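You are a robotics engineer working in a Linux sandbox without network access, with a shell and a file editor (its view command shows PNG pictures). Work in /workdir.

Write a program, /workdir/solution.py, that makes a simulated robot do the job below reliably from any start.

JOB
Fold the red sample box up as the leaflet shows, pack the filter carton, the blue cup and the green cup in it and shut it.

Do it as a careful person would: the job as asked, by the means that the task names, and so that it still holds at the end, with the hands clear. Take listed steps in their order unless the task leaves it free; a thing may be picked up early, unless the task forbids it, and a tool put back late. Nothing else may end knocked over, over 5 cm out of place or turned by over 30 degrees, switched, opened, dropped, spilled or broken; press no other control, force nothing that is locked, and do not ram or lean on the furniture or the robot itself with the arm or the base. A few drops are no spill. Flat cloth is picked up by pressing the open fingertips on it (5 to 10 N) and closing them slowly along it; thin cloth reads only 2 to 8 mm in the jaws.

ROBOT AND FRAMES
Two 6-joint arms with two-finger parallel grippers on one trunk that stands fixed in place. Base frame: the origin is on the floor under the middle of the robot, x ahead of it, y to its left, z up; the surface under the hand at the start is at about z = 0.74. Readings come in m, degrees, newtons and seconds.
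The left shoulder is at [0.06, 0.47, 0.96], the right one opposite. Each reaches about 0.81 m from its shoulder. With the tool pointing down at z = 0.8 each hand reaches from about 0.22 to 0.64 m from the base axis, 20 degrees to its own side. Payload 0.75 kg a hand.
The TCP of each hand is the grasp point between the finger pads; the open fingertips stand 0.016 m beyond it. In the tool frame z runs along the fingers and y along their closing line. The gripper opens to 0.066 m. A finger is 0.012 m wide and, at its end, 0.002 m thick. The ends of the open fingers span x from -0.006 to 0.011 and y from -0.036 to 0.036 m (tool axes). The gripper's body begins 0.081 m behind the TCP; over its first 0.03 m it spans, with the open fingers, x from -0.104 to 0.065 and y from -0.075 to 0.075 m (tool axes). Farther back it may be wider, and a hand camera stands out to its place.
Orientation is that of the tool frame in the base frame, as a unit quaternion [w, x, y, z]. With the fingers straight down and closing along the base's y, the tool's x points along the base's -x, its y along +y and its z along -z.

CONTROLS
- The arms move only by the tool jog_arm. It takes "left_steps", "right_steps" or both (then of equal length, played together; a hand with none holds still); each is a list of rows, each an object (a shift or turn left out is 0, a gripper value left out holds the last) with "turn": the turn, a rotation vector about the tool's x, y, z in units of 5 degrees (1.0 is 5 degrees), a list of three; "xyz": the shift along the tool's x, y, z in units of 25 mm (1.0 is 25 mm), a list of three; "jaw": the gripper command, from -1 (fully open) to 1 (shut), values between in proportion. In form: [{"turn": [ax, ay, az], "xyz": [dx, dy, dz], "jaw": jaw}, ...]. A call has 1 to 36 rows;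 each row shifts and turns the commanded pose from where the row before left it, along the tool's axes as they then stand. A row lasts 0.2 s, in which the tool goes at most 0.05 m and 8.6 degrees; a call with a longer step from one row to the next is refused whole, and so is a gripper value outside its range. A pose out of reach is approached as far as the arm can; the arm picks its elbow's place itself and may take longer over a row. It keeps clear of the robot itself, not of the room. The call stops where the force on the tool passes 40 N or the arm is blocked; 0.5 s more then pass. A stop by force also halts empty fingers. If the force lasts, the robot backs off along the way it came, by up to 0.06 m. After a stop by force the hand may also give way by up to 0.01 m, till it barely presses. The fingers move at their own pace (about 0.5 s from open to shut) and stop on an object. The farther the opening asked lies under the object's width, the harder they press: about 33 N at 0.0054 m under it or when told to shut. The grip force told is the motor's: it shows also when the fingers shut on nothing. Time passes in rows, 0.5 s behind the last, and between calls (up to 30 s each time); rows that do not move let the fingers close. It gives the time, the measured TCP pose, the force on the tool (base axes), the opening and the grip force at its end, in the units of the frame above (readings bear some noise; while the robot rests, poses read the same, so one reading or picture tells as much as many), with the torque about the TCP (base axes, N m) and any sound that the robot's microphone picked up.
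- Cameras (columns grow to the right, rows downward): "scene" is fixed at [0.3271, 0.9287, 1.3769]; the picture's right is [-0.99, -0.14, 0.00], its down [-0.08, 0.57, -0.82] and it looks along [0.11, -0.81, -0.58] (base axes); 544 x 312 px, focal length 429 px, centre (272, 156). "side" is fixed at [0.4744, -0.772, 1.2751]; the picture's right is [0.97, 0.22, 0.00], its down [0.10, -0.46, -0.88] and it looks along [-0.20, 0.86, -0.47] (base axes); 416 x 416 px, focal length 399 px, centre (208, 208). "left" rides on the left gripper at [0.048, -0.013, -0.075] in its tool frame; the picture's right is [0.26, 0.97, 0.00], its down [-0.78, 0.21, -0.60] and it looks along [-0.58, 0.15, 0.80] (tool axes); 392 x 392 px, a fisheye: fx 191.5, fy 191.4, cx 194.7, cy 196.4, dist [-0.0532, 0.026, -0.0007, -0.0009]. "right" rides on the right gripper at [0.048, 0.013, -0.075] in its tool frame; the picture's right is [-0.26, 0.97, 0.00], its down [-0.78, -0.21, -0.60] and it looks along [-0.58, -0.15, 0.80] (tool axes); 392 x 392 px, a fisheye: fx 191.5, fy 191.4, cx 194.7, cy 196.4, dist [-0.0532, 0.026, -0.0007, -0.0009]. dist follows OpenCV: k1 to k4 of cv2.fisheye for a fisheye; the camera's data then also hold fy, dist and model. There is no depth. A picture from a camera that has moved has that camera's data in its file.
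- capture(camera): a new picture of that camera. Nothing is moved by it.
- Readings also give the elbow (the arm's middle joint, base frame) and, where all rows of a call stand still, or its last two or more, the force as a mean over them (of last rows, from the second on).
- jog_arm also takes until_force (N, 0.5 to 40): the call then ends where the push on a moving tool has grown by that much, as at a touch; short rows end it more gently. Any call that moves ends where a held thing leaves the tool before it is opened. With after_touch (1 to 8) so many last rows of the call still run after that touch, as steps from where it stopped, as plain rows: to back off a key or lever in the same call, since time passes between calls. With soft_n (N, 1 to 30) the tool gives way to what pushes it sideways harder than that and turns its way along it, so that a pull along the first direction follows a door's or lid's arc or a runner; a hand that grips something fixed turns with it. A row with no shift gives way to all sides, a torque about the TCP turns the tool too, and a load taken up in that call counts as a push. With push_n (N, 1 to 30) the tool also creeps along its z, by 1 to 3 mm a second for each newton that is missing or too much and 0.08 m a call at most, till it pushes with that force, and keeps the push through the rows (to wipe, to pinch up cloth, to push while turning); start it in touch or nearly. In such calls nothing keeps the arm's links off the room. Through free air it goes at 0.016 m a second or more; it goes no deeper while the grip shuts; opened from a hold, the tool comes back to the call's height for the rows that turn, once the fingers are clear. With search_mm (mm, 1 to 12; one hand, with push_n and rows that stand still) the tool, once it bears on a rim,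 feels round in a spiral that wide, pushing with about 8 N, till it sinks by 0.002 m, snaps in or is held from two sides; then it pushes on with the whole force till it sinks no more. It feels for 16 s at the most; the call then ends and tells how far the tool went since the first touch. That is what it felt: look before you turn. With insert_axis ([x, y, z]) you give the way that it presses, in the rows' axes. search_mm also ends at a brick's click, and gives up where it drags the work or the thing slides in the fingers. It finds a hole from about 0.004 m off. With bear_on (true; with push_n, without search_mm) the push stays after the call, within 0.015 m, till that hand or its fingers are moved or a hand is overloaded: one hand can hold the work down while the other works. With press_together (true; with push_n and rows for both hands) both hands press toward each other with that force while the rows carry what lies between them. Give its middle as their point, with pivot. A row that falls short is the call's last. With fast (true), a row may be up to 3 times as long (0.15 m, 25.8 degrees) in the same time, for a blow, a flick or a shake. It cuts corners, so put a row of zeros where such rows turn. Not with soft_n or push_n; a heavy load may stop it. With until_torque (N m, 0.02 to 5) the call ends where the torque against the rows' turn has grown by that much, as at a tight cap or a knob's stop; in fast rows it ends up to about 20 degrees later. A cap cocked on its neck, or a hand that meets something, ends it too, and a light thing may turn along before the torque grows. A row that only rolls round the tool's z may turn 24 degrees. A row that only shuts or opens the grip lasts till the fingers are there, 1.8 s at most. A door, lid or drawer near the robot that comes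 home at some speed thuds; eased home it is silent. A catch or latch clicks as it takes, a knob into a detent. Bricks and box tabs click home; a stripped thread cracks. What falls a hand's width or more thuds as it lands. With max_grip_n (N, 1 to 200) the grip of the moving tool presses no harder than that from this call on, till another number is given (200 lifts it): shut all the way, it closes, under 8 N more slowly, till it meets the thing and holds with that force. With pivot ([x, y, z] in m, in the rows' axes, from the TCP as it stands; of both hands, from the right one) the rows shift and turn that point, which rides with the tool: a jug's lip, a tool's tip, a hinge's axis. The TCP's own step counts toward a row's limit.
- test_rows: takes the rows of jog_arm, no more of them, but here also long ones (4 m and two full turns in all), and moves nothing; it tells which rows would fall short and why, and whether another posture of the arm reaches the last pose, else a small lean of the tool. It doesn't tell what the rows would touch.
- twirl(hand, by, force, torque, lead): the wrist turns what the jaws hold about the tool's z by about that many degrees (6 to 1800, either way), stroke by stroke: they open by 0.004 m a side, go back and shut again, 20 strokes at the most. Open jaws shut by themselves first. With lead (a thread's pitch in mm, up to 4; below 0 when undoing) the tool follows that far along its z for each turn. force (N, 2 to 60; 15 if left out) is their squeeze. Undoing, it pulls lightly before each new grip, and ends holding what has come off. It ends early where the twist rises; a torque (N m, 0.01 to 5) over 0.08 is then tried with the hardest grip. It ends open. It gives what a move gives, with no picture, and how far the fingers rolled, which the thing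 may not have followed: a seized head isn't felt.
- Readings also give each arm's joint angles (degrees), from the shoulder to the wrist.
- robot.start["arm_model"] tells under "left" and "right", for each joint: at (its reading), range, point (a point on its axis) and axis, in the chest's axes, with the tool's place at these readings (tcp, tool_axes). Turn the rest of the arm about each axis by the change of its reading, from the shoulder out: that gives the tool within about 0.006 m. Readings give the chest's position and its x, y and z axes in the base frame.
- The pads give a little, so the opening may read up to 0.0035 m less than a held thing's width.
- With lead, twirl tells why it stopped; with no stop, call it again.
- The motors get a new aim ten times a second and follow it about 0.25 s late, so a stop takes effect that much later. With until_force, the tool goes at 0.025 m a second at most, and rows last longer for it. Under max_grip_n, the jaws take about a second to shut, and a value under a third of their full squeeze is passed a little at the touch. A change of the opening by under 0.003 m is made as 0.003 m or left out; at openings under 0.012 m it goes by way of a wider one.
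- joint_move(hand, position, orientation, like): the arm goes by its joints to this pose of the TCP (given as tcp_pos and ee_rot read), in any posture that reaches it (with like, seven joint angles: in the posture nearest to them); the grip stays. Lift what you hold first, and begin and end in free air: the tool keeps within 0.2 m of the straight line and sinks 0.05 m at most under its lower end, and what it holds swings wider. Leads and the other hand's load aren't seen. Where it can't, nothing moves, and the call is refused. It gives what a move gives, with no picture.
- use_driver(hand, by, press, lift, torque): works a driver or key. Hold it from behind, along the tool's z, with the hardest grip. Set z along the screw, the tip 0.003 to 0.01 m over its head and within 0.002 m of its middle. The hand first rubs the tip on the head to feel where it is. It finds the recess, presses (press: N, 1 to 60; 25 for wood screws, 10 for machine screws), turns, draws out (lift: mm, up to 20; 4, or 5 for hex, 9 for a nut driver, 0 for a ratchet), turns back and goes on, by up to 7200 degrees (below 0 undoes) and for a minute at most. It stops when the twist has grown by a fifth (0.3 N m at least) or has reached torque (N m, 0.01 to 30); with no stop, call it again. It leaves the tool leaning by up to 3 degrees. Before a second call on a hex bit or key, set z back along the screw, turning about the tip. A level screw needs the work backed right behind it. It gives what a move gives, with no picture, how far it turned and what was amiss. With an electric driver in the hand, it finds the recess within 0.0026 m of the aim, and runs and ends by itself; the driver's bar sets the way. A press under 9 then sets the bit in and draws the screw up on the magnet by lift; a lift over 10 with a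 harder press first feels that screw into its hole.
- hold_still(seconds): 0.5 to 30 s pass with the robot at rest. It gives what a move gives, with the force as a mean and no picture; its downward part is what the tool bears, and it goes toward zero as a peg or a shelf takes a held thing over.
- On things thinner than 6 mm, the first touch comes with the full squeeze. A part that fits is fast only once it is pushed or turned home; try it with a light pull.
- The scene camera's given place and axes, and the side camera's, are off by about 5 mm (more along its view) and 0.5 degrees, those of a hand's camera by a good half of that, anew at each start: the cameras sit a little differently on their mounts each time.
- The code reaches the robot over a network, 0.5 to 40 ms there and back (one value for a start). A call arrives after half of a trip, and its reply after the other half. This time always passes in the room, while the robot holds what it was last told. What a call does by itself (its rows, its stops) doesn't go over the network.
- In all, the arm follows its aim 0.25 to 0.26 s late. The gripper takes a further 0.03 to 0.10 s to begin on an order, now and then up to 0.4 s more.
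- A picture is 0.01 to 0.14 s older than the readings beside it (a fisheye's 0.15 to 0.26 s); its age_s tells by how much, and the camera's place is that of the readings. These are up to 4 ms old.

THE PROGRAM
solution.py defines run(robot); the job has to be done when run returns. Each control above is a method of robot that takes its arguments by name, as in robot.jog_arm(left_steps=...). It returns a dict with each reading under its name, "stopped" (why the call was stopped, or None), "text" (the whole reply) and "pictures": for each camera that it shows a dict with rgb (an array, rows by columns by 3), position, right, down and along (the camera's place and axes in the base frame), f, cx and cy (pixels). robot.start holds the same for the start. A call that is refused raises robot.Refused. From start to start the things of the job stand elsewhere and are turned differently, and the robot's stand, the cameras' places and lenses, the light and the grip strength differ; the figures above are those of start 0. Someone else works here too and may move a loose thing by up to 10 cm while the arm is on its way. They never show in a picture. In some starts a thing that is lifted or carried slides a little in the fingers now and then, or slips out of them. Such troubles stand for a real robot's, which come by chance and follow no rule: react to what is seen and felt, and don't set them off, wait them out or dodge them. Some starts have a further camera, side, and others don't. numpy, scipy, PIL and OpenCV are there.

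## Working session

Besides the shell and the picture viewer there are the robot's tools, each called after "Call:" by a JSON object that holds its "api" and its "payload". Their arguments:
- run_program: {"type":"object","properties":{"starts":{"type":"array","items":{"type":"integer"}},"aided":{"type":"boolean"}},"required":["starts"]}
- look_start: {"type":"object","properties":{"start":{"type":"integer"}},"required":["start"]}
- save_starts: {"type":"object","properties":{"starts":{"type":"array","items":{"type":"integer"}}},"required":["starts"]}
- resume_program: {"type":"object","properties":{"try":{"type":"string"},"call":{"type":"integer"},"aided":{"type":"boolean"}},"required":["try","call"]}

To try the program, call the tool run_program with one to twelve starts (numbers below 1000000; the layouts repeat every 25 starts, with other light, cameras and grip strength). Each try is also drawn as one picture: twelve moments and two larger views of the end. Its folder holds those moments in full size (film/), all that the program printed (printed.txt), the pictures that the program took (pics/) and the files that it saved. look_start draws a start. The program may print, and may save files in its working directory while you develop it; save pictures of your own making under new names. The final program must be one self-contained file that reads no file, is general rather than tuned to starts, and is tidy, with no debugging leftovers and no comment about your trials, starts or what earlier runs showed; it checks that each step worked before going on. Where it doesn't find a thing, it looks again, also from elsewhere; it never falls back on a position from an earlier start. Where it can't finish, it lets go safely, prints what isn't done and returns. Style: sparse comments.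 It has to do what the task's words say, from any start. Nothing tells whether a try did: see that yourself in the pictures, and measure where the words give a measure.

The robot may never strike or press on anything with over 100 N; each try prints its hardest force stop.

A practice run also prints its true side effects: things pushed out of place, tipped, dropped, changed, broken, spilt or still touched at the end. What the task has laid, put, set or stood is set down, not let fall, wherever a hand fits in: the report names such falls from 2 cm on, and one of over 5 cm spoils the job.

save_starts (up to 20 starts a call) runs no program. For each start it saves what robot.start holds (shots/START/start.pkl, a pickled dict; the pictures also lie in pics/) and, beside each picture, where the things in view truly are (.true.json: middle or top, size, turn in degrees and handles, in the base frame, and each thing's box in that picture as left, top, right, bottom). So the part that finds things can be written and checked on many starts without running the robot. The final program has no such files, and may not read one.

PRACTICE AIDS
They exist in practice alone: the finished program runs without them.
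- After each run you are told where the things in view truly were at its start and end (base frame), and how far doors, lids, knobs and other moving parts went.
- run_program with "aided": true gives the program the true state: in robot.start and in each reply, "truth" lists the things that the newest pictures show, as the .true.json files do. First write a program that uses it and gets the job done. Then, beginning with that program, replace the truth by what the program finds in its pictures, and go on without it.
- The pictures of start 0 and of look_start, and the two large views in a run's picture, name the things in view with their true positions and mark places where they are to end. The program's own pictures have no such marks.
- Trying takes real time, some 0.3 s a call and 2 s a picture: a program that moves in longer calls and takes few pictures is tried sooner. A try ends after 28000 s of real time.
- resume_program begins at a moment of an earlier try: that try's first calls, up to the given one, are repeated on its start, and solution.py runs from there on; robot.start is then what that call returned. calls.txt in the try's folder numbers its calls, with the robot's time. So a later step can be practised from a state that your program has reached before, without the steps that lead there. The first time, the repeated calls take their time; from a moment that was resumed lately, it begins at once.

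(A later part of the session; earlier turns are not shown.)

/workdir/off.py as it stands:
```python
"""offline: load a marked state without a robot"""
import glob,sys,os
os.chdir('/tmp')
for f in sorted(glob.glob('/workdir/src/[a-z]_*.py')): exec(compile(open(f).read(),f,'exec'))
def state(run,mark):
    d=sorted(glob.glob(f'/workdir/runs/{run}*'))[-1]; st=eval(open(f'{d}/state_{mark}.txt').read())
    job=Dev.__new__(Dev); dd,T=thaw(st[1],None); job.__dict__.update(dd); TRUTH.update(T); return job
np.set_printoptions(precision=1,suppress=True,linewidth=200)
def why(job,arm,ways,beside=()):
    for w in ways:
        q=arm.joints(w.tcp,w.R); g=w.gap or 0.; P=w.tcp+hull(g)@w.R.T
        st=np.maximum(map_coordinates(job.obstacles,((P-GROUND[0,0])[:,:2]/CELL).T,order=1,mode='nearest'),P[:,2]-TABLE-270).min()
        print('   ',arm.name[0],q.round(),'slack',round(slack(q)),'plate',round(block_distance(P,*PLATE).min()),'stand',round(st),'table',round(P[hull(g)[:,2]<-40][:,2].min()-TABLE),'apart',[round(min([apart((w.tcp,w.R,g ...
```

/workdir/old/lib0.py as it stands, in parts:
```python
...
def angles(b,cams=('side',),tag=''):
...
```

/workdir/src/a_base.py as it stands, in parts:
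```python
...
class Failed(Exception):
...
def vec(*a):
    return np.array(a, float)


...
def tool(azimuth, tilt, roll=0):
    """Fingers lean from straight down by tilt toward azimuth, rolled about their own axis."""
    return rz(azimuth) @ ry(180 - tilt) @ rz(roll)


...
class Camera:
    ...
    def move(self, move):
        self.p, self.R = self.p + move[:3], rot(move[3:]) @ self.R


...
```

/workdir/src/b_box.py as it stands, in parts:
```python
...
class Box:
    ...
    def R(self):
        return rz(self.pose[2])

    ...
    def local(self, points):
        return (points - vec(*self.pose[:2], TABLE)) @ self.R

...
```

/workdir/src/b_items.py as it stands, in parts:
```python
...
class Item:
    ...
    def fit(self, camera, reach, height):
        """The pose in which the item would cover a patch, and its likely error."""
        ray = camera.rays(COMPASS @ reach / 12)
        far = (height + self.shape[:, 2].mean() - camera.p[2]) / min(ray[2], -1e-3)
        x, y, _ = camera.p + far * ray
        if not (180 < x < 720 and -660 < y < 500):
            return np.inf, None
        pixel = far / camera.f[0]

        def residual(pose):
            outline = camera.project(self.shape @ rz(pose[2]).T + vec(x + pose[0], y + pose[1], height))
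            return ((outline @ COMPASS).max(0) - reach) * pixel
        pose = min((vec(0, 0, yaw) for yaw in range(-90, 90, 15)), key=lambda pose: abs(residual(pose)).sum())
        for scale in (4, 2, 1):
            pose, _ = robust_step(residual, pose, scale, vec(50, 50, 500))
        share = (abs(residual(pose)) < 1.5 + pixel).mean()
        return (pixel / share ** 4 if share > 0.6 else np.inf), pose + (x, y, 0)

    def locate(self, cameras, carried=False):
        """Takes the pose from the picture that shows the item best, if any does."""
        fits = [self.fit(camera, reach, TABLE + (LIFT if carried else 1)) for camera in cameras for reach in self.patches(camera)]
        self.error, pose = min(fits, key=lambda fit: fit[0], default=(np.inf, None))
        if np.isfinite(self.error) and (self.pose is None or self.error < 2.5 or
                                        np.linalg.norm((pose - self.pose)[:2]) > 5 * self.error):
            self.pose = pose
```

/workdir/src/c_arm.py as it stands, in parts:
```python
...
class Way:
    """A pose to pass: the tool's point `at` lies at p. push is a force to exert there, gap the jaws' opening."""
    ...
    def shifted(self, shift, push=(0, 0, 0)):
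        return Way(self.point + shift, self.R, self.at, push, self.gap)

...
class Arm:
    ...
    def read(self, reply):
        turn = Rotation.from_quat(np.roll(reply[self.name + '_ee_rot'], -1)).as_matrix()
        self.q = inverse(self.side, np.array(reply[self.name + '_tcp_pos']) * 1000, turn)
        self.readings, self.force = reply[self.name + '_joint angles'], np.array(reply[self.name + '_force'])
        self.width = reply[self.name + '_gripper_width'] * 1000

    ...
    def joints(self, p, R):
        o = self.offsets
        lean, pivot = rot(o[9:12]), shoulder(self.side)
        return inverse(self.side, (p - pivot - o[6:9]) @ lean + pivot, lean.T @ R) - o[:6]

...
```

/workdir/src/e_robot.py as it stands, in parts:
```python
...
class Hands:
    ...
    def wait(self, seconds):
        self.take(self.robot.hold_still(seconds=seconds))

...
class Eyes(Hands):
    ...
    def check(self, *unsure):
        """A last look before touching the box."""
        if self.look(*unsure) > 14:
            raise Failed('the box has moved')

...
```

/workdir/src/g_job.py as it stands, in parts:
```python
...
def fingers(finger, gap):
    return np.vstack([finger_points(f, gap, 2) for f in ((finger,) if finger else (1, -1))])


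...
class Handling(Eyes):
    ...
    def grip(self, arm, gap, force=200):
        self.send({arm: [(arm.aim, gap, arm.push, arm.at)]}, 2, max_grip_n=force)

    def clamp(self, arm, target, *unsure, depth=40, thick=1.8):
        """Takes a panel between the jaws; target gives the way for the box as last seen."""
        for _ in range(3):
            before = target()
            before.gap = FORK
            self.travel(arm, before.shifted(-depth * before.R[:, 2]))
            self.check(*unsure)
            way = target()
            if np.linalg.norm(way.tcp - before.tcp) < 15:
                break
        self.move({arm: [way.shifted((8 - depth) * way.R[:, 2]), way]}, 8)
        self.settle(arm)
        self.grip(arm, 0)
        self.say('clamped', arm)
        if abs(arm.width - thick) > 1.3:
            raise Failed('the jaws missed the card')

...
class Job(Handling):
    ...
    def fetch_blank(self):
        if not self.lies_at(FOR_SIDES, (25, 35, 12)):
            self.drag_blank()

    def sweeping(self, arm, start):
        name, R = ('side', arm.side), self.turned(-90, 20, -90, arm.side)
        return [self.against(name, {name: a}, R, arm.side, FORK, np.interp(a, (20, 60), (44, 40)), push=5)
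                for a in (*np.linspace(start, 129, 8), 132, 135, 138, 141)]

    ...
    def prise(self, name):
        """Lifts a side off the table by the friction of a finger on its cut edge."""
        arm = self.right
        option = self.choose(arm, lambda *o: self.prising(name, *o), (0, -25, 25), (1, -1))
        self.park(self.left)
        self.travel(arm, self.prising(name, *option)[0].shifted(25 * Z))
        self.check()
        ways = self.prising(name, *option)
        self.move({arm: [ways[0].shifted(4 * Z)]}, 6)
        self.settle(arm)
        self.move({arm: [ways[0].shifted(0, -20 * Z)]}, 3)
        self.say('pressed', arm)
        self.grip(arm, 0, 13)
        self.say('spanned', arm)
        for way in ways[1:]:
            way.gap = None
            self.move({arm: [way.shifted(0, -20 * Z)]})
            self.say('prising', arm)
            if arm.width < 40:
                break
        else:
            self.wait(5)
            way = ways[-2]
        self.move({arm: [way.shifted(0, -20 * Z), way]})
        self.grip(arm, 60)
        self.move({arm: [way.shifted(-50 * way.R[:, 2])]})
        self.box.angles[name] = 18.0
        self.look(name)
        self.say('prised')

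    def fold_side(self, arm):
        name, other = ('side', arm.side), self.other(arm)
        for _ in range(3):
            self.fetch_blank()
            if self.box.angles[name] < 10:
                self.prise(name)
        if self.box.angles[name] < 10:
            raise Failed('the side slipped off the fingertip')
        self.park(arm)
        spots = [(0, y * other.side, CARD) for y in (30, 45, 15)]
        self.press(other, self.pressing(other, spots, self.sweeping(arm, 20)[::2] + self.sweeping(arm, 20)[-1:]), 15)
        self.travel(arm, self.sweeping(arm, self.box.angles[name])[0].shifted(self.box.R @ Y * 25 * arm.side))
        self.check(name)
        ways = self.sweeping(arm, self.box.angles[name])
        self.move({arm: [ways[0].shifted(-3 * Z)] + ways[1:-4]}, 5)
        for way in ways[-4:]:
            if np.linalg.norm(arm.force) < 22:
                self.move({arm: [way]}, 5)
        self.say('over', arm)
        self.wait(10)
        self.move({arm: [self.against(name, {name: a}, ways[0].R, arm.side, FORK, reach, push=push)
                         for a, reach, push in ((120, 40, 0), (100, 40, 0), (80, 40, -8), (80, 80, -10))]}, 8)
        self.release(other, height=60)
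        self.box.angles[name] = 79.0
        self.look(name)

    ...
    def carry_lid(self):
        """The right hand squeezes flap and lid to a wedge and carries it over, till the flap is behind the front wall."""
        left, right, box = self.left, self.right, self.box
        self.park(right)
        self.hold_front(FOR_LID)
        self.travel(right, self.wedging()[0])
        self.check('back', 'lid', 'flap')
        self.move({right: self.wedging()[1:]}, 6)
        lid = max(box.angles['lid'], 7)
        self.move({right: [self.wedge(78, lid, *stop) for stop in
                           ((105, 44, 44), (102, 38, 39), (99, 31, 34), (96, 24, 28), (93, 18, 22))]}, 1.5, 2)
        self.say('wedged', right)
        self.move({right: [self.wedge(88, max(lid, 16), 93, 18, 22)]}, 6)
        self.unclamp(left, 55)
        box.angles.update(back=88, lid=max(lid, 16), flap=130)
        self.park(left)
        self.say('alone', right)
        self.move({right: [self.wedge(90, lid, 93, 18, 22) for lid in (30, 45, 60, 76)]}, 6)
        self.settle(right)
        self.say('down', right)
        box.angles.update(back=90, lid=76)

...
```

Call:
{"api": "run_program", "payload": {"starts": [13,14], "aided": true}}

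```text
start 13: the program ran to its end; ended at 1276 s after 771 calls; force stops 0; side effects: none; picture: runs/073_start13/film.png
truly, at the start (base frame, m): red sample box middle [0.293, -0.046, 0.741], turned -93.0 degrees; filter carton middle [0.366, 0.231, 0.755], turned -150.0 degrees; red sample box inside top [0.295, -0.046, 0.743], turned -93.0 degrees; blue cup middle [0.408, -0.249, 0.756], turned -79.0 degrees; green cup middle [0.336, -0.307, 0.754], turned 94.0 degrees; red sample box left side middle [0.3, 0.07, 0.741], turned to 0.0 degrees (shut 90.0, open 0.0); red sample box left back ear middle [0.388, 0.065, 0.741], turned to 0.0 degrees (shut 90.0, open 0.0); red sample box back wall middle [0.382, -0.051, 0.741], turned to -0.0 degrees (shut 90.0, open 0.0); red sample box left lid wing middle [0.474, 0.049, 0.741], turned to 0.0 degrees (shut 90.0, open 0.0); red sample box left front ear middle [0.21, 0.075, 0.741], turned to -0.0 degrees (shut 90.0, open 0.0); red sample box lid middle [0.465, -0.056, 0.741], turned to -0.0 degrees (shut 90.0, open 0.0); red sample box front wall middle [0.204, -0.041, 0.741], turned to -0.0 degrees (shut 90.0, open 0.0); red sample box wall top middle [0.177, -0.039, 0.741], turned to -0.0 degrees (shut 90.0, open 0.0); red sample box right back ear middle [0.375, -0.167, 0.741], turned to 0.0 degrees (shut 90.0, open 0.0); red sample box right lid wing middle [0.462, -0.161, 0.741], turned to 0.0 degrees (shut 90.0, open 0.0); red sample box inner wall middle [0.149, -0.037, 0.741], turned to -0.0 degrees (shut 90.0, open 0.0)
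truly, at the end (base frame, m): red sample box middle [0.387, -0.049, 0.741], turned -129.0 degrees; red sample box inside top [0.389, -0.05, 0.743], turned -129.0 degrees; blue cup middle [0.377, -0.046, 0.759], turned -46.0 degrees; green cup middle [0.359, -0.096, 0.757], turned 114.0 degrees; red sample box right lid wing middle [0.336, -0.12, 0.773], turned to 87.7 degrees (shut 90.0, open 0.0); red sample box right side middle [0.33, -0.12, 0.766], turned to 89.3 degrees (shut 90.0, open 0.0); red sample box right back ear middle [0.395, -0.137, 0.766], turned to 89.4 degrees (shut 90.0, open 0.0); red sample box right front ear middle [0.301, -0.059, 0.766], turned to 89.6 degrees (shut 90.0, open 0.0); red sample box lid middle [0.393, -0.053, 0.791], turned to 91.9 degrees (shut 90.0, open 0.0); red sample box back wall middle [0.438, -0.089, 0.766], turned to 87.4 degrees (shut 90.0, open 0.0); red sample box wall top middle [0.34, -0.01, 0.791], turned to 87.9 degrees (shut 90.0, open 0.0); red sample box left front ear middle [0.379, 0.038, 0.766], turned to 89.6 degrees (shut 90.0, open 0.0); red sample box lid flap middle [0.346, -0.016, 0.772], turned to 87.6 degrees (shut 90.0, open 0.0); red sample box inner wall middle [0.343, -0.013, 0.767], turned to 91.3 degrees (shut 90.0, open 0.0); red sample box front wall middle [0.337, -0.008, 0.766], turned to 89.4 degrees (shut 90.0, open 0.0); red sample box left back ear middle [0.475, -0.036, 0.766], turned to 89.4 degrees (shut 90.0, open 0.0)
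truly, parts that move: red sample box left side turns from 90 (shut) to 0 (open) degrees: 0 at the start, -0.1 to 142.1 on the way, 89.3 at the end; red sample box left back ear turns from 90 (shut) to 0 (open) degrees: 0 at the start, -16.5 to 144.9 on the way, 89.4 at the end; red sample box back wall turns from 90 (shut) to 0 (open) degrees: -0 at the start, -0.2 to 90.4 on the way, 87.4 at the end; red sample box left lid wing turns from 90 (shut) to 0 (open) degrees: 0 at the start, 0 to 144.6 on the way, 87.7 at the end; red sample box left front ear turns from 90 (shut) to 0 (open) degrees: -0 at the start, -16.5 to 145.6 on the way, 89.6 at the end; red sample box lid turns from 90 (shut) to 0 (open) degrees: -0 at the start, -0.4 to 92.2 on the way, 91.9 at the end; red sample box front wall turns from 90 (shut) to 0 (open) degrees: -0 at the start, -0 to 91.1 on the way, 89.4 at the end; red sample box wall top turns from 90 (shut) to 0 (open) degrees: -0 at the start, -0 to 97.5 on the way, 87.9 at the end

start 14: the program ran to its end; ended at 720 s after 440 calls; force stops 4, the hardest at 47 N; side effects: none; picture: runs/073_start14/film.png
truly, at the start (base frame, m): red sample box middle [0.312, 0.016, 0.741], turned -60.0 degrees; filter carton middle [0.391, 0.333, 0.755], turned -8.0 degrees; red sample box inside top [0.314, 0.017, 0.743], turned -60.0 degrees; blue cup middle [0.534, -0.142, 0.756], turned 27.0 degrees; green cup middle [0.4, -0.311, 0.754], turned 168.0 degrees; red sample box left back ear middle [0.331, 0.16, 0.741], turned to 0.0 degrees (shut 90.0, open 0.0); red sample box back wall middle [0.389, 0.06, 0.741], turned to -0.0 degrees (shut 90.0, open 0.0); red sample box left side middle [0.254,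 0.117, 0.741], turned to 0.0 degrees (shut 90.0, open 0.0); red sample box left lid wing middle [0.412, 0.194, 0.741], turned to 0.0 degrees (shut 90.0, open 0.0); red sample box lid middle [0.461, 0.102, 0.741], turned to -0.0 degrees (shut 90.0, open 0.0); red sample box right front ear middle [0.292, -0.13, 0.741], turned to -0.0 degrees (shut 90.0, open 0.0); red sample box right side middle [0.37, -0.085, 0.741], turned to 0.0 degrees (shut 90.0, open 0.0); red sample box left front ear middle [0.176, 0.072, 0.741], turned to -0.0 degrees (shut 90.0, open 0.0); red sample box front wall middle [0.235, -0.028, 0.741], turned to -0.0 degrees (shut 90.0, open 0.0); red sample box right back ear middle [0.446, -0.041, 0.741], turned to 0.0 degrees (shut 90.0, open 0.0); red sample box lid flap middle [0.53, 0.141, 0.741], turned to 0.0 degrees (shut 90.0, open 0.0)
truly, at the end (base frame, m): red sample box middle [0.352, -0.11, 0.741], turned -92.0 degrees; filter carton middle [0.391, 0.333, 0.755], turned -8.0 degrees; red sample box inside top [0.354, -0.11, 0.743], turned -92.0 degrees; blue cup middle [0.416, -0.511, 0.756], turned 33.0 degrees; green cup middle [0.324, -0.49, 0.754], turned 143.0 degrees; red sample box right front ear middle [0.259, -0.223, 0.747], turned to 0.1 degrees (shut 90.0, open 0.0); red sample box right side middle [0.349, -0.226, 0.747], turned to 13.9 degrees (shut 90.0, open 0.0); red sample box right back ear middle [0.437, -0.228, 0.748], turned to 0.3 degrees (shut 90.0, open 0.0); red sample box front wall middle [0.264, -0.108, 0.742], turned to 0.7 degrees (shut 90.0, open 0.0); red sample box wall top middle [0.236, -0.107, 0.742], turned to -0.0 degrees (shut 90.0, open 0.0); red sample box inner wall middle [0.208,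 -0.106, 0.743], turned to -0.0 degrees (shut 90.0, open 0.0); red sample box back wall middle [0.441, -0.113, 0.742], turned to 0.0 degrees (shut 90.0, open 0.0); red sample box right lid wing middle [0.524, -0.221, 0.742], turned to 1.4 degrees (shut 90.0, open 0.0); box leaflet middle [0.617, 0.386, 0.873], turned -76.0 degrees; red sample box left front ear middle [0.265, -0.012, 0.766], turned to -0.4 degrees (shut 90.0, open 0.0); red sample box left side middle [0.355, -0.015, 0.766], turned to 80.3 degrees (shut 90.0, open 0.0)
truly, parts that move: red sample box left back ear turns from 90 (shut) to 0 (open) degrees: 0 at the start, -13.5 to 0.2 on the way, -0.4 at the end; red sample box back wall turns from 90 (shut) to 0 (open) degrees: -0 at the start, -0 to 1.4 on the way, 0 at the end; red sample box left side turns from 90 (shut) to 0 (open) degrees: 0 at the start, 0 to 141.1 on the way, 80.3 at the end; red sample box left lid wing turns from 90 (shut) to 0 (open) degrees: 0 at the start, 0 to 0.2 on the way, 0.2 at the end; red sample box lid turns from 90 (shut) to 0 (open) degrees: -0 at the start, -0.1 to 0.4 on the way, -0 at the end; red sample box right front ear turns from 90 (shut) to 0 (open) degrees: -0 at the start, -0 to 0.1 on the way, 0.1 at the end; red sample box right side turns from 90 (shut) to 0 (open) degrees: 0 at the start, -0.1 to 41.3 on the way, 13.9 at the end; red sample box left front ear turns from 90 (shut) to 0 (open) degrees: -0 at the start, -13.5 to 0.4 on the way, -0.4 at the end
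```

```bash
cd /workdir; grep -E 'look|LOST|TROUBLE|NOT|SIDE|fixed|gauge|in hand' runs/073_start13/log.txt | sed 's/ err / /; s/, / /g; s/ look / /' | cut -c1-100 | awk '{printf "%s | ", $0} NR%2==0 {print ""}'; echo; grep -E 'SIDE|fixed|gauge' runs/073_start14/log.txt; sed -n '/STEP 5/,$p' runs/073_start14/log.txt | grep -v prising | sed 's/, / /g' | cut -c1-150 | head -24
```

```text
NO SIDE | fixed ('scene' array([ 1.5889283   2.34211049  1.28095197  0.27156813 -0.41395527, | 
gauge [1.2 -1.8 -0.6] [0.0 0.0 0.0] | [81] pick_up d=1 [-0.6 -0.1 -0.2] | 
[103] set_down d=0 [-0.8 -0.3 -0.2] | [108] pick_up d=0 [-0.6 0.1 -0.1] | 
[112] pick_up d=0 [-0.2 0.3 -0.2] | [132] set_down d=1 [-0.9 -0.5 -0.2] | 
[139] pick_up d=1 [-0.3 0.0 -0.2] | [158] set_down d=0 [-0.4 -0.3 -0.2] | 
[173] drag_blank d=1 [-0.2 0.2 -0.0] | [185] drag_blank d=8 [-0.3 -0.3 0.2] | 
[198] prise d=1 [-1.2 -0.6 0.2] | [223] prise d=5 [-1.5 -1.2 0.5] sL=-0(1) | 
[229] prise d=0 [-1.4 -1.1 0.5] | [264] prise d=7 [-1.5 -0.7 0.7] sL=14(20) | 
[275] press d=1 [-1.8 0.2 0.7] | [286] fold_side d=2 [-0.3 0.2 -0.3] sL=20(20) | 
[315] fold_side d=1 [-0.8 0.2 0.5] sL=82(84) | [329] prise d=3 [-1.5 -2.1 1.0] | 
[361] prise d=1 [-0.7 -1.8 0.7] sR=16(20) | [376] press d=1 [-0.4 -0.4 0.7] | 
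[389] fold_side d=3 [-1.3 0.2 0.6] sR=17(18) | [418] fold_side d=1 [-1.1 0.1 0.4] sR=86(83) | 
[432] press d=3 [-0.8 -3.2 0.8] | [443] clamp d=2 [-0.1 -0.9 0.7] sL=83(84) feL=-4(-4) | 
[479] fold_ear d=2 [-0.5 -0.7 0.6] feL=86(87) | [490] press d=2 [-1.2 -3.0 0.8] | 
[501] clamp d=2 [-1.8 -1.5 0.7] sL=80(83) beL=-3(-4) filte [4.5 29.8] 4.5 | [538] fold_ear d=1 [-0.8 -0.6 0.6] beL=86(86) filte [4.5 29.8] 3.8 | 
[552] press d=2 [-0.2 1.0 0.5] filte [4.5 29.8] inf | [561] clamp d=2 [-0.0 -1.5 0.3] sR=84(83) beR=-1(-0) filte [4.5 29.8] inf | 
[597] fold_ear d=2 [-1.2 -0.6 0.6] beR=85(87) filte [4.5 29.8] inf | [612] press d=1 [-1.0 -0.7 0.4] filte [4.5 29.8] 19.4 green [-5.6 -11.6] 2.5 | 
[624] clamp d=1 [-0.6 0.3 0.2] sR=83(83) feR=-1(-0) filte [4.5 29.8] inf green [-5.6 -11.6] 13.1 | [657] fold_ear d=2 [-0.3 -2.0 0.1] feR=87(87) filte [4.5 29.8] 9.2 blue  [-4.0 -16.8] 2.5 green [-7. | 
[670] clamp d=2 [0.3 -0.5 0.5] sR=84(83) blue  [-4.0 -16.8] 6.0 green [-7.2 -14.0] 13.1 | [685] slide d=1 [0.2 0.7 0.7] blue  [-4.0 -16.8] 6.0 green [-7.2 -14.0] 13.1 | 
[690] raise_front d=1 [-0.3 0.6 0.5] blue  [-4.0 -16.8] 6.0 green [-7.2 -14.0] 13.1 | [710] press d=5 [-0.4 -2.7 0.5] blue  [-4.0 -16.8] 6.0 green [-7.2 -14.0] 13.1 | 
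[716] raise_front d=2 [-0.9 -1.1 0.4] front=0(7) blue  [-4.0 -16.8] 6.0 green [-7.2 -14.0] 13.1 | [732] raise_front d=1 [-0.1 -1.3 0.6] front=49(48) blue  [-4.0 -16.8] 6.0 green [-7.2 -14.0] 13.1 | 
[799] fold_front d=1 [-0.7 -0.8 0.4] front=89(89) blue  [-4.0 -16.8] 5.1 green [-7.2 -14.0] 13.1 | [809] clamp d=1 [0.1 -0.4 0.4] blue  [-4.0 -16.8] 6.0 green [-7.2 -14.0] 13.1 | 
[820] slide d=3 [0.7 0.2 0.1] blue  [-4.0 -16.8] 6.0 green [-7.2 -14.0] 13.1 | [825] raise_back d=1 [1.2 0.2 -0.0] back=1(-0) filte [-11.5 90.7] 10.3 blue  [-4.0 -16.8] inf green  | 
[854] raise_back d=3 [1.4 1.0 0.2] back=40(39) filte [-11.5 90.7] inf blue  [-4.0 -16.8] 6.0 green [ | [862] slide d=2 [1.0 1.4 -0.1] filte [-11.5 90.7] inf blue  [-4.0 -16.8] 6.0 green [-7.2 -14.0] 13.1 | 
[867] clamp d=1 [0.4 1.2 0.1] back=39(39) wR=1(0) filte [-11.5 90.7] inf blue  [-4.0 -16.8] 6.0 gree | [903] fold_wing d=1 [0.7 0.8 0.8] back=39(39) wR=86(86) filte [-11.5 90.7] inf blue  [-4.0 -16.8] 6. | 
[918] slide d=3 [1.3 -1.7 0.6] filte [-11.5 90.7] inf blue  [-4.0 -16.8] 6.0 green [-7.2 -14.0] 13.1 | [924] clamp d=3 [1.5 -4.5 0.8] back=41(40) wL=1(0) filte [-11.6 23.3] 3.3 blue  [-4.0 -16.8] 5.1 gre | 
[960] fold_wing d=2 [3.6 -1.4 1.2] back=41(53) wL=85(86) filte [-11.6 23.3] 19.7 blue  [-4.0 -16.8]  | [974] slide d=2 [1.4 0.9 0.5] filte [-11.6 23.3] inf blue  [-4.0 -16.8] 5.1 green [-7.2 -14.0] 13.1 | 
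[980] clamp d=2 [0.2 0.1 -0.1] back=39(40) flap=1(-1) filte [-11.6 23.3] 4.2 blue  [-4.0 -16.8] inf  | [1007] fold_flap d=1 [0.3 0.1 0.0] back=33(40) flap=67(68) filte [-11.6 23.3] inf blue  [-4.0 -16.8] | 
[1018] slide d=0 [1.1 -0.2 0.6] filte [-11.6 23.3] inf blue  [-4.0 -16.8] 6.0 green [-7.2 -14.0] 6.1 | [1027] pack d=0 [1.9 0.0 0.5] filte [-11.6 23.3] inf blue  [-4.0 -16.8] 6.0 green [-7.2 -14.0] 8.3 | 
[1033] pick_up d=2 [1.2 1.7 0.6] blue  [-4.0 -16.8] 6.0 green [-7.2 -14.0] 13.1 | [1037] pick_up d=1 [0.6 1.2 0.5] blue  [-4.0 -16.8] 6.0 green [-7.2 -14.0] 13.1 | 
[1049] pack d=2 [-0.9 1.2 0.5] blue  [-4.0 -16.8] 6.0 green [-7.2 -14.0] 13.1 | in hand [1.2 0.0 -13.0] 0.2 0.5 | 
[1065] set_down d=1 [0.2 0.6 0.3] blue  [-4.0 -16.8] 6.0 green [-7.2 -14.0] 13.1 | [1072] pack d=2 [1.7 0.2 0.5] filte [0.2 13.8] 2.6 blue  [-4.0 -16.8] 6.0 green [-7.2 -14.0] 13.1 | 
[1078] pick_up d=2 [2.6 -1.8 0.6] filte [0.2 13.8] 26.9 | [1081] pick_up d=0 [2.5 -1.8 0.4] filte [0.2 13.8] 15.5 | 
[1100] pack d=3 [1.5 0.6 0.1] filte [0.2 13.8] 2.5 | in hand [0.0 2.1 -8.0] 0 0.9 | 
[1117] set_down d=3 [1.8 -2.3 0.5] | [1121] pack d=0 [2.1 -2.2 0.5] | 
[1129] pick_up d=0 [2.3 -2.1 0.7] | [1145] pack d=4 [1.6 1.1 0.1] | 
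in hand [2.9 1.2 -8.0] 0 2.2 | [1160] set_down d=2 [1.8 2.3 -0.1] | 
[1169] clamp d=2 [0.1 1.2 0.5] | [1185] slide d=1 [1.0 -0.2 0.5] | 
[1191] carry_lid d=2 [-0.8 -0.7 0.0] back=28(34) lid=9(0) flap=64(68) | [1235] shut d=4 [0.9 -1.0 0.3] lid=79(80) | 
[1276] shut d=7 [2.0 0.2 0.5] back=84(87) lid=95(92) | 
fixed ('scene', array([ 0.67627414,  1.02313312,  2.29001111,  0.07581854, -0.52099592,
gauge [-4.1, 0.7, -0.3] err [0.0, 0.0, 0.0]
STEP 5 fold the right side
choice right [0 1] 30
align left
[321] look prise d=0 err [-0.4 0.1 0.3]
[328] pressed r aim [-0.0 -87.2 3.0] err [-2.2 -1.8 -0.0] F [-1.0 -2.0 29.0] w 55.7 
[334] spanned r aim [-0.0 -87.2 3.0] err [-2.2 0.4 0.3] F [-3.0 -3.0 25.0] w 49.9 
STOP stopped in row 8 (right hand): the held thing left the tool; the commanded pose is now the measured one
[354] look prise d=25 err [-1.1 -0.3 0.1] sR=13(14)
[354] prised sR=14 front=1 wR=1
choice left [(0 45 3.0) -25 25 0] 11.8
[366] look press d=0 err [-1.0 -0.1 0.1]
[379] look fold_side d=1 err [-0.4 0.3 0.0] sR=11(12)
STOP stopped in row 5 (right hand): the force on the tool passed its limit at 47 N (the readings are from after the stop); the commanded pose is now t
TROUBLE stopped in row 5 (right hand): the force on the tool passed its limit at 47 N (the readings are from after the stop); the commanded pose is no
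align left
align left
align right
[401] look inspect d=1 err [-1.3 -0.4 -0.0] sR=13(14)
[433] look inspect d=0 err [-0.9 -0.5 -0.1] sR=13(14)
choice left [(0 45 3.0) -25 25 0] 11.9
align left
[457] look press d=0 err [-1.1 -0.4 0.0]
[468] look fold_side d=3 err [-0.7 0.3 -0.1] sR=11(11)
STOP stopped in row 3 (right hand): the force on the tool passed its limit at 41 N (the readings are from after the stop); the commanded pose is now t
```

```bash
cd /workdir; sed -n '/STEP 5/,/prised/p' runs/073_start14/log.txt | grep -E 'prising|STOP' | sed 's/, / /g; s/aim[^]]*]//' | cut -c1-110; for d in runs/069* runs/072* runs/073*; do echo -n "$(basename $d) "; grep -E 'prised|STOP.*held' $d/log.txt | sed -E 's/STOP.*row ([0-9]+).*/stop\1/; s/\[[0-9]+\] prised//' | head -7 | tr '\n' ';' | cut -c1-110; echo; done | grep .; awk '$2>336 && $2<356' runs/073_start14/calls.txt | tr '\n' ';'
```

```text
[335] prising r  err [-2.1 0.4 0.2] F [-11.0 -8.0 24.0] w 49.9 sR=1
[336] prising r  err [-2.0 0.4 0.2] F [-9.0 -7.0 23.0] w 49.9 sR=2
[336] prising r  err [-2.0 0.5 0.0] F [-7.0 -5.0 23.0] w 49.7 sR=4
[337] prising r  err [-2.1 0.4 -0.3] F [-8.0 -5.0 21.0] w 49.7 sR=8
[338] prising r  err [-2.2 0.5 -0.3] F [-7.0 -7.0 21.0] w 49.4 sR=12
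[339] prising r  err [-2.0 0.6 -0.7] F [-9.0 -7.0 24.0] w 49.2 sR=17
[340] prising r  err [-1.7 -1.1 -1.5] F [-6.0 -5.0 20.0] w 46.3 sR=26
[341] prising r  err [-1.7 -1.7 -2.1] F [-7.0 -5.0 18.0] w 45.1 sR=41
STOP stopped in row 8 (right hand): the held thing left the tool; the commanded pose is now the measured one
069_start0  ; sL=20;stop9; sR=21;
069_start1 stop3; ;stop9; sR=21;
069_start18 stop3; ; sL=23;stop8; sR=15 wR=1;stop8;
069_start3  ; sL=23;stop9; sR=20;
069_start4 stop3; ; sL=24; sR=6;stop8; sR=24;
069_start5  ; sL=21; sR=20;
072_start11  sL=2; sL=20;stop8; sR=20;stop3;
072_start12  ; sL=1;stop8; sL=20;stop8; sR=20;
072_start2  sL=19;stop9; sR=20;
072_start6  ; sL=20;stop8; sR=20;
072_start8 stop9; sL=19;stop9; sR=20;
072_start9  ; sL=20; sR=21;
073_start13   box [2.0, 1.0, -1.0];stop8; sL=20 box [2.0, 1.0, -1.0];stop8; sR=20 box [1.0, 2.0, -1.0];stop24;stop4;
073_start14  sL=1;stop9; sL=20;stop8; sR=14 front=1 wR=1;
225 336.4 s jog_arm;226 337.1 s jog_arm;227 337.8 s jog_arm;228 338.7 s jog_arm;229 340.2 s jog_arm;230 341.3 s jog_arm;231 346.8 s hold_still;232 349.2 s jog_arm;233 350.0 s jog_arm;234 351.5 s jog_arm;235 353.0 s jog_arm;236 354.0 s hold_still;237 354.0 s capture;238 354.0 s capture;239 354.0 s capture;240 354.0 s capture;
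```

```bash
cd /workdir; grep -c '^align' runs/072*/log.txt runs/073_start13/log.txt | cut -d: -f2 | tr '\n' ' '; grep -B2 '^align' runs/073_start13/log.txt | cut -c1-60 | tr '\n' '|' | cut -c1-900; cat > t48.py <<'E'
from off import *
job=state('073_start13','5')
for a in (10,14,17,20,24):
    w=job.sweeping(job.right,a)[0]; print(a,job.box.local(w.point), job.box.local(w.tcp+fingers(-1,30.)@w.R.T)[:,2].min().round(1))
for arm in job.arms:
    w=Way(vec(290,310*arm.side,950),tool(-70*arm.side,22)); print(arm.joints(w.tcp,w.R))
E
echo; python3 t48.py
```

```text
8 9 5 7 9 8 17 NO SIDE|align left|align right|align left|align right|--|MARK 3 111|STEP 3 bring the blank within reach|align right|--|[264] prised sL=20 box [2.0, 1.0, -1.0]|choice right [(0, -45, 3.0), -100, 35, 90] 30|align right|--|[361] look prise d=1 err [-0.7, -1.8, 0.7] sR=16(20)|[361] prised sR=20 box [1.0, 2.0, -1.0]|align right|--|choice left [105, 1] 30|choice right [(110, -10, 3.0), -50, 15, 0] 30|align left|[432] look press d=3 err [-0.8, -3.2, 0.8]|align left|--|choice left [105, -1] -0.8|choice right [(0, -20, 3.0), -100, 25, -90] 17.6|align left|--|[762] rock l aim [-65.6, 44.0, 9.0] err [0.4, 0.5, 0.3] F [-|choice right [(-59.5, -30, 54), np.float64(-59.9939589438668|align right|--|MARK 13 530|STEP 13 fold a wing|align right|--|MARK 14 559|STEP 14 fold the flap|align right|--|MARK 16 635|STEP 16 pack the blue cup|align left|--|STOP stopped in row 24 (right hand): the held thing left th

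10 [  -0.  -136.4   -1.4] -1.7
14 [  -0.  -136.3    2.5] 2.2
17 [   0.  -135.8    6.2] 5.9
20 [  -0.  -135.4    8.8] 8.4
24 [  -0.  -134.2   12. ] 11.7
[-21.8 -20.7 135.5 -23.4  52.9  58.8]
[ 22.4 -21.4 136.5  23.9  49.8 -58.4]
```

```bash
cd /workdir; cat > ed.py <<'E'
class F:
    def __init__(s,n): s.p='/workdir/src/'+n; s.s=open(s.p).read()
    def sub(s,a,b):
        assert s.s.count(a)==1,(a,s.s.count(a)); s.s=s.s.replace(a,b); return s
    def between(s,a,b,new):
        assert s.s.count(a)==1,(a,s.s.count(a)); i=s.s.index(a); j=s.s.index(b,i) if b else len(s.s); s.s=s.s[:i]+new+s.s[j:]; return s
    def save(s): open(s.p,'w').write(s.s)
E
python3 - <<'E'
from ed import F
f=F('g_job.py')
f.sub("""            self.wait(5)
            way = ways[-2]
        self.move({arm: [way.shifted(0, -20 * Z), way]})
        self.grip(arm, 60)
        self.move({arm: [way.shifted(-50 * way.R[:, 2])]})
        self.box.angles[name] = 18.0
""","""            self.wait(6)
        self.move({arm: [way.shifted(0, -8 * Z)]})
        self.grip(arm, 62)
        self.move({arm: [way, way.shifted(-55 * way.R[:, 2])]})
        self.box.angles[name] = 20.0
""")
f.sub("""        for _ in range(3):
            self.fetch_blank()
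            if self.box.angles[name] < 10:
                self.prise(name)
        if self.box.angles[name] < 10:
""","""        for least in (16, 9, 9):
            self.fetch_blank()
            if self.box.angles[name] < least:
                self.prise(name)
        if self.box.angles[name] < 9:
""")
f.sub("self.sweeping(arm, self.box.angles[name])[0].shifted(self.box.R","self.sweeping(arm, max(self.box.angles[name], 19))[0].shifted(self.box.R")
f.sub("""        ways = self.sweeping(arm, self.box.angles[name])
        self.move({arm: [ways[0].shifted(-3 * Z)] + ways[1:-4]}, 5)
""","""        if self.box.angles[name] < 14:
            raise Failed('the side is too low for a finger')
        ways = self.sweeping(arm, max(self.box.angles[name] - 3, 14))
        self.move({arm: ways[:-4]}, 5)
""")
f.sub("self.check('back', 'lid', 'flap')","self.check('back', 'flap')")
f.save()
f=F('b_items.py')
f.sub("return (pixel / share ** 4 if","return (pixel / -ray[2] / share ** 4 if")
f.sub("self.error < 2.5 or","self.error < 3 or").sub("> 5 * self.error","> 8 * self.error")
f.save()
E
./go 18
```

```text
(no output)
```

Call:
{"api": "run_program", "payload": {"starts": [14,16,17,19], "aided": true}}

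```text
start 14: the program ran to its end; ended at 1259 s after 814 calls; force stops 0; side effects: none; picture: runs/074_start14/film.png
truly, at the start (base frame, m): red sample box middle [0.312, 0.016, 0.741], turned -60.0 degrees; filter carton middle [0.391, 0.333, 0.755], turned -8.0 degrees; red sample box inside top [0.314, 0.017, 0.743], turned -60.0 degrees; blue cup middle [0.534, -0.142, 0.756], turned 27.0 degrees; green cup middle [0.4, -0.311, 0.754], turned 168.0 degrees; red sample box left back ear middle [0.331, 0.16, 0.741], turned to 0.0 degrees (shut 90.0, open 0.0); red sample box back wall middle [0.389, 0.06, 0.741], turned to -0.0 degrees (shut 90.0, open 0.0); red sample box left side middle [0.254, 0.117, 0.741], turned to 0.0 degrees (shut 90.0, open 0.0); red sample box left lid wing middle [0.412, 0.194, 0.741], turned to 0.0 degrees (shut 90.0, open 0.0); red sample box lid middle [0.461, 0.102, 0.741], turned to -0.0 degrees (shut 90.0, open 0.0); red sample box right front ear middle [0.292, -0.13, 0.741], turned to -0.0 degrees (shut 90.0, open 0.0); red sample box right side middle [0.37, -0.085, 0.741], turned to 0.0 degrees (shut 90.0, open 0.0); red sample box left front ear middle [0.176, 0.072, 0.741], turned to -0.0 degrees (shut 90.0, open 0.0); red sample box front wall middle [0.235, -0.028, 0.741], turned to -0.0 degrees (shut 90.0, open 0.0); red sample box right back ear middle [0.446, -0.041, 0.741], turned to 0.0 degrees (shut 90.0, open 0.0); red sample box lid flap middle [0.53, 0.141, 0.741], turned to 0.0 degrees (shut 90.0, open 0.0)
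truly, at the end (base frame, m): red sample box right lid wing middle [0.359, -0.136, 0.773], turned to 87.8 degrees (shut 90.0, open 0.0); red sample box right side middle [0.354, -0.138, 0.766], turned to 89.5 degrees (shut 90.0, open 0.0); red sample box lid middle [0.406, -0.062, 0.791], turned to 91.9 degrees (shut 90.0, open 0.0); red sample box back wall middle [0.456, -0.092, 0.766], turned to 87.3 degrees (shut 90.0, open 0.0); red sample box wall top middle [0.347, -0.028, 0.791], turned to 87.5 degrees (shut 90.0, open 0.0); red sample box lid flap middle [0.355, -0.032, 0.772], turned to 87.6 degrees (shut 90.0, open 0.0); red sample box inner wall middle [0.351, -0.03, 0.767], turned to 91.6 degrees (shut 90.0, open 0.0); red sample box front wall middle [0.345, -0.026, 0.766], turned to 89.4 degrees (shut 90.0, open 0.0); box leaflet middle [0.617, 0.386, 0.873], turned -76.0 degrees; red sample box left side middle [0.447, 0.02, 0.766], turned to 89.5 degrees (shut 90.0, open 0.0); red sample box left lid wing middle [0.448, 0.015, 0.773], turned to 87.8 degrees (shut 90.0, open 0.0)
truly, parts that move: red sample box left back ear turns from 90 (shut) to 0 (open) degrees: 0 at the start, -11.7 to 143.7 on the way, 89.4 at the end; red sample box back wall turns from 90 (shut) to 0 (open) degrees: -0 at the start, -0.6 to 90.5 on the way, 87.3 at the end; red sample box left side turns from 90 (shut) to 0 (open) degrees: 0 at the start, 0 to 140.2 on the way, 89.5 at the end; red sample box left lid wing turns from 90 (shut) to 0 (open) degrees: 0 at the start, 0 to 143.3 on the way, 87.8 at the end; red sample box lid turns from 90 (shut) to 0 (open) degrees: -0 at the start, -0.3 to 92.4 on the way, 91.9 at the end; red sample box right front ear turns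 from 90 (shut) to 0 (open) degrees: -0 at the start, -17.5 to 145.8 on the way, 89.6 at the end; red sample box right side turns from 90 (shut) to 0 (open) degrees: 0 at the start, 0 to 142.4 on the way, 89.5 at the end; red sample box left front ear turns from 90 (shut) to 0 (open) degrees: -0 at the start, -11.7 to 145.6 on the way, 89.6 at the end

start 16: the program ran to its end; ended at 1274 s after 755 calls; force stops 0; side effects: sample box is still touched; picture: runs/074_start16/film.png
truly, at the start (base frame, m): red sample box middle [0.33, -0.122, 0.741], turned -81.0 degrees; filter carton middle [0.444, 0.082, 0.755], turned -11.0 degrees; red sample box inside top [0.332, -0.122, 0.743], turned -81.0 degrees; blue cup middle [0.31, -0.314, 0.756], turned 90.0 degrees; green cup middle [0.435, -0.364, 0.754], turned 155.0 degrees; red sample box left back ear middle [0.398, 0.007, 0.741], turned to 0.0 degrees (shut 90.0, open 0.0); red sample box left side middle [0.311, -0.007, 0.741], turned to 0.0 degrees (shut 90.0, open 0.0); red sample box left lid wing middle [0.486, 0.01, 0.741], turned to 0.0 degrees (shut 90.0, open 0.0); red sample box left front ear middle [0.223, -0.022, 0.741], turned to -0.0 degrees (shut 90.0, open 0.0); red sample box back wall middle [0.418, -0.107, 0.741], turned to -0.0 degrees (shut 90.0, open 0.0); red sample box lid middle [0.5, -0.094, 0.741], turned to -0.0 degrees (shut 90.0, open 0.0); red sample box front wall middle [0.243, -0.136, 0.741], turned to -0.0 degrees (shut 90.0, open 0.0); red sample box right side middle [0.349, -0.236, 0.741], turned to 0.0 degrees (shut 90.0, open 0.0); red sample box right front ear middle [0.26, -0.251, 0.741], turned to -0.0 degrees (shut 90.0, open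 0.0); red sample box wall top middle [0.215, -0.141, 0.741], turned to -0.0 degrees (shut 90.0, open 0.0); red sample box inner wall middle [0.188, -0.145, 0.741], turned to -0.0 degrees (shut 90.0, open 0.0)
truly, at the end (base frame, m): red sample box middle [0.394, -0.078, 0.741], turned -106.0 degrees; filter carton middle [0.342, 0.298, 0.755], turned 0.0 degrees; red sample box inside top [0.395, -0.078, 0.743], turned -106.0 degrees; blue cup middle [0.408, -0.508, 0.756], turned 55.0 degrees; green cup middle [0.319, -0.488, 0.754], turned 140.0 degrees; red sample box right back ear middle [0.435, -0.16, 0.769], turned to 85.7 degrees (shut 90.0, open 0.0); red sample box right side middle [0.367, -0.168, 0.766], turned to 84.1 degrees (shut 90.0, open 0.0); red sample box back wall middle [0.479, -0.103, 0.741], turned to 0.1 degrees (shut 90.0, open 0.0); red sample box inner wall middle [0.272, -0.042, 0.791], turned to 1.1 degrees (shut 90.0, open 0.0); red sample box right front ear middle [0.315, -0.123, 0.769], turned to 86.5 degrees (shut 90.0, open 0.0); red sample box wall top middle [0.292, -0.048, 0.774], turned to 1.0 degrees (shut 90.0, open 0.0); red sample box front wall middle [0.313, -0.055, 0.757], turned to 37.5 degrees (shut 90.0, open 0.0); red sample box left back ear middle [0.474, -0.028, 0.772], turned to 86.0 degrees (shut 90.0, open 0.0); red sample box left front ear middle [0.348, 0.008, 0.772], turned to 76.0 degrees (shut 90.0, open 0.0); red sample box left side middle [0.421, 0.016, 0.765], turned to 76.2 degrees (shut 90.0, open 0.0); red sample box lid middle [0.559, -0.126, 0.742], turned to 0.0 degrees (shut 90.0, open 0.0)
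truly, parts that move: red sample box left back ear turns from 90 (shut) to 0 (open) degrees: 0 at the start, -8.8 to 145.2 on the way, 86 at the end; red sample box left side turns from 90 (shut) to 0 (open) degrees: 0 at the start, -0.1 to 138.8 on the way, 76.2 at the end; red sample box left lid wing turns from 90 (shut) to 0 (open) degrees: 0 at the start, 0 to 0.2 on the way, 0.2 at the end; red sample box left front ear turns from 90 (shut) to 0 (open) degrees: -0 at the start, -8.8 to 146.3 on the way, 76 at the end; red sample box back wall turns from 90 (shut) to 0 (open) degrees: -0 at the start, -0.9 to 1.6 on the way, 0.1 at the end; red sample box lid turns from 90 (shut) to 0 (open) degrees: -0 at the start, -0.1 to 1.2 on the way, 0 at the end; red sample box front wall turns from 90 (shut) to 0 (open) degrees: -0 at the start, -0 to 89 on the way, 37.5 at the end; red sample box right side turns from 90 (shut) to 0 (open) degrees: 0 at the start, 0 to 140.9 on the way, 84.1 at the end

start 17: the program ran to its end; ended at 1865 s after 1133 calls; force stops 0; side effects: none; picture: runs/074_start17/film.png
truly, at the start (base frame, m): red sample box middle [0.287, -0.014, 0.741], turned -127.0 degrees; filter carton middle [0.304, 0.258, 0.755], turned 11.0 degrees; red sample box inside top [0.288, -0.015, 0.743], turned -127.0 degrees; blue cup middle [0.313, -0.257, 0.756], turned 82.0 degrees; green cup middle [0.386, -0.293, 0.754], turned -172.0 degrees; red sample box right lid wing middle [0.363, -0.204, 0.741], turned to 0.0 degrees (shut 90.0, open 0.0); red sample box left side middle [0.357, 0.078, 0.741], turned to 0.0 degrees (shut 90.0, open 0.0); red sample box lid flap middle [0.487, -0.166, 0.741], turned to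 0.0 degrees (shut 90.0, open 0.0); red sample box lid middle [0.424, -0.118, 0.741], turned to -0.0 degrees (shut 90.0, open 0.0); red sample box left back ear middle [0.428, 0.025, 0.741], turned to 0.0 degrees (shut 90.0, open 0.0); red sample box left front ear middle [0.286, 0.133, 0.741], turned to -0.0 degrees (shut 90.0, open 0.0); red sample box right back ear middle [0.287, -0.16, 0.741], turned to 0.0 degrees (shut 90.0, open 0.0); red sample box back wall middle [0.358, -0.068, 0.741], turned to -0.0 degrees (shut 90.0, open 0.0); red sample box front wall middle [0.216, 0.04, 0.741], turned to -0.0 degrees (shut 90.0, open 0.0); red sample box wall top middle [0.194, 0.056, 0.741], turned to -0.0 degrees (shut 90.0, open 0.0); red sample box inner wall middle [0.172, 0.073, 0.741], turned to -0.0 degrees (shut 90.0, open 0.0)
truly, at the end (base frame, m): red sample box right lid wing middle [0.34, -0.118, 0.773], turned to 87.8 degrees (shut 90.0, open 0.0); red sample box right side middle [0.334, -0.119, 0.766], turned to 89.5 degrees (shut 90.0, open 0.0); red sample box lid middle [0.396, -0.05, 0.791], turned to 91.9 degrees (shut 90.0, open 0.0); red sample box back wall middle [0.442, -0.086, 0.766], turned to 87.3 degrees (shut 90.0, open 0.0); red sample box wall top middle [0.341, -0.009, 0.791], turned to 88.3 degrees (shut 90.0, open 0.0); red sample box lid flap middle [0.348, -0.014, 0.772], turned to 87.7 degrees (shut 90.0, open 0.0); red sample box inner wall middle [0.344, -0.011, 0.767], turned to 90.9 degrees (shut 90.0, open 0.0); red sample box front wall middle [0.339, -0.007, 0.766], turned to 89.4 degrees (shut 90.0, open 0.0); red sample box left side middle [0.446, 0.027, 0.766], turned to 89.5 degrees (shut 90.0, open 0.0);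 red sample box left lid wing middle [0.446, 0.021, 0.773], turned to 87.8 degrees (shut 90.0, open 0.0); box leaflet middle [0.671, 0.343, 0.873], turned -96.0 degrees
truly, parts that move: red sample box right lid wing turns from 90 (shut) to 0 (open) degrees: 0 at the start, 0 to 145 on the way, 87.8 at the end; red sample box left side turns from 90 (shut) to 0 (open) degrees: 0 at the start, 0 to 141.9 on the way, 89.5 at the end; red sample box lid flap turns from 90 (shut) to 0 (open) degrees: 0 at the start, -5.7 to 136.8 on the way, 87.7 at the end; red sample box lid turns from 90 (shut) to 0 (open) degrees: -0 at the start, -0.5 to 92.6 on the way, 91.9 at the end; red sample box left back ear turns from 90 (shut) to 0 (open) degrees: 0 at the start, -15.4 to 143.9 on the way, 89.7 at the end; red sample box left front ear turns from 90 (shut) to 0 (open) degrees: -0 at the start, -15.5 to 145.9 on the way, 89.6 at the end; red sample box right back ear turns from 90 (shut) to 0 (open) degrees: 0 at the start, -18.9 to 145.6 on the way, 89.4 at the end; red sample box back wall turns from 90 (shut) to 0 (open) degrees: -0 at the start, -1.4 to 90.5 on the way, 87.3 at the end

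start 19: the program ran to its end; ended at 1536 s after 891 calls; force stops 0; side effects: none; picture: runs/074_start19/film.png
truly, at the start (base frame, m): red sample box middle [0.318, -0.126, 0.741], turned -85.0 degrees; filter carton middle [0.31, 0.127, 0.755], turned 139.0 degrees; red sample box inside top [0.32, -0.126, 0.743], turned -85.0 degrees; blue cup middle [0.265, -0.326, 0.756], turned -129.0 degrees; green cup middle [0.383, -0.316, 0.754], turned -175.0 degrees; red sample box left side middle [0.309, -0.01, 0.741], turned to 0.0 degrees (shut 90.0, open 0.0); red sample box left front ear middle [0.219, -0.018, 0.741], turned to -0.0 degrees (shut 90.0, open 0.0); red sample box front wall middle [0.229, -0.133, 0.741], turned to -0.0 degrees (shut 90.0, open 0.0); red sample box left back ear middle [0.397, -0.004, 0.741], turned to 0.0 degrees (shut 90.0, open 0.0); red sample box wall top middle [0.202, -0.135, 0.741], turned to -0.0 degrees (shut 90.0, open 0.0); red sample box inner wall middle [0.174, -0.138, 0.741], turned to -0.0 degrees (shut 90.0, open 0.0); red sample box back wall middle [0.406, -0.119, 0.741], turned to -0.0 degrees (shut 90.0, open 0.0); red sample box right side middle [0.327, -0.242, 0.741], turned to 0.0 degrees (shut 90.0, open 0.0); red sample box right back ear middle [0.415, -0.235, 0.741], turned to 0.0 degrees (shut 90.0, open 0.0); red sample box right front ear middle [0.237, -0.249, 0.741], turned to -0.0 degrees (shut 90.0, open 0.0); red sample box left lid wing middle [0.484, -0.008, 0.741], turned to 0.0 degrees (shut 90.0, open 0.0)
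truly, at the end (base frame, m): red sample box middle [0.391, -0.053, 0.741], turned -127.0 degrees; filter carton middle [0.43, -0.025, 0.758], turned 143.0 degrees; red sample box inside top [0.393, -0.054, 0.743], turned -127.0 degrees; blue cup middle [0.381, -0.051, 0.759], turned -108.0 degrees; green cup middle [0.367, -0.105, 0.757], turned -138.0 degrees; red sample box right lid wing middle [0.342, -0.125, 0.774], turned to 87.7 degrees (shut 90.0, open 0.0); red sample box right side middle [0.336, -0.126, 0.766], turned to 89.4 degrees (shut 90.0, open 0.0); red sample box right back ear middle [0.402, -0.141, 0.766], turned to 89.4 degrees (shut 90.0, open 0.0); red sample box right front ear middle [0.305, -0.066, 0.766], turned to 89.6 degrees (shut 90.0, open 0.0); red sample box lid middle [0.397, -0.057, 0.792], turned to 91.3 degrees (shut 90.0, open 0.0); red sample box back wall middle [0.444, -0.092, 0.766], turned to 87.3 degrees (shut 90.0, open 0.0); red sample box wall top middle [0.342, -0.016, 0.791], turned to 86.3 degrees (shut 90.0, open 0.0); box leaflet middle [0.605, 0.265, 0.873], turned -95.0 degrees; red sample box left front ear middle [0.38, 0.034, 0.766], turned to 89.6 degrees (shut 90.0, open 0.0); red sample box lid flap middle [0.349, -0.021, 0.773], turned to 88.2 degrees (shut 90.0, open 0.0); red sample box inner wall middle [0.345, -0.019, 0.767], turned to 92.8 degrees (shut 90.0, open 0.0)
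truly, parts that move: red sample box left side turns from 90 (shut) to 0 (open) degrees: 0 at the start, 0 to 142.8 on the way, 89.4 at the end; red sample box left front ear turns from 90 (shut) to 0 (open) degrees: -0 at the start, -18.6 to 144.4 on the way, 89.6 at the end; red sample box front wall turns from 90 (shut) to 0 (open) degrees: -0 at the start, -0 to 90.9 on the way, 89.4 at the end; red sample box left back ear turns from 90 (shut) to 0 (open) degrees: 0 at the start, -18.5 to 144.9 on the way, 89.4 at the end; red sample box wall top turns from 90 (shut) to 0 (open) degrees: -0 at the start, -0.1 to 97.3 on the way, 86.3 at the end; red sample box inner wall turns from 90 (shut) to 0 (open) degrees: -0 at the start, -0 to 109.2 on the way, 92.8 at the end; red sample box back wall turns from 90 (shut) to 0 (open) degrees: -0 at the start, -0.4 to 90.4 on the way, 87.3 at the end; red sample box right side turns from 90 (shut) to 0 (open) degrees: 0 at the start, -0.1 to 141.7 on the way, 89.4 at the end
```

```bash
cd /workdir; W=150 ./L 'TROUBLE|NOT DONE|LOST|SIDE|Error|Failed|STOP.*force|prised|END' 074 | sed 's/, / /g'
```

```text
== 074_start14
[211] prised 
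[249] prised sL=19
[354] prised sR=20
END 814 1258.9 real 803
== 074_start16
[237] prised 
[278] prised sL=20
TROUBLE the side is too low for a finger
[414] prised sL=33
[508] prised sR=19 box [1.0 2.0 0.0]
TROUBLE the tabs did not click
TROUBLE the tabs did not click
END 755 1273.9 real 786
== 074_start17
[248] prised sL=19
TROUBLE the side is too low for a finger
[383] prised sL=31
[490] prised sR=20
TROUBLE the jaws missed the card
TROUBLE the jaws missed the card
TROUBLE the jaws missed the card
TROUBLE the jaws missed the card
END 1133 1865.1 real 1179
== 074_start19
NO SIDE
[236] prised 
[272] prised sL=19
TROUBLE the side is too low for a finger
TROUBLE the side is too low for a finger
[530] prised sL=32
[626] prised sR=20 box [-0.0 2.0 -1.0]
END 891 1536.1 real 899
```

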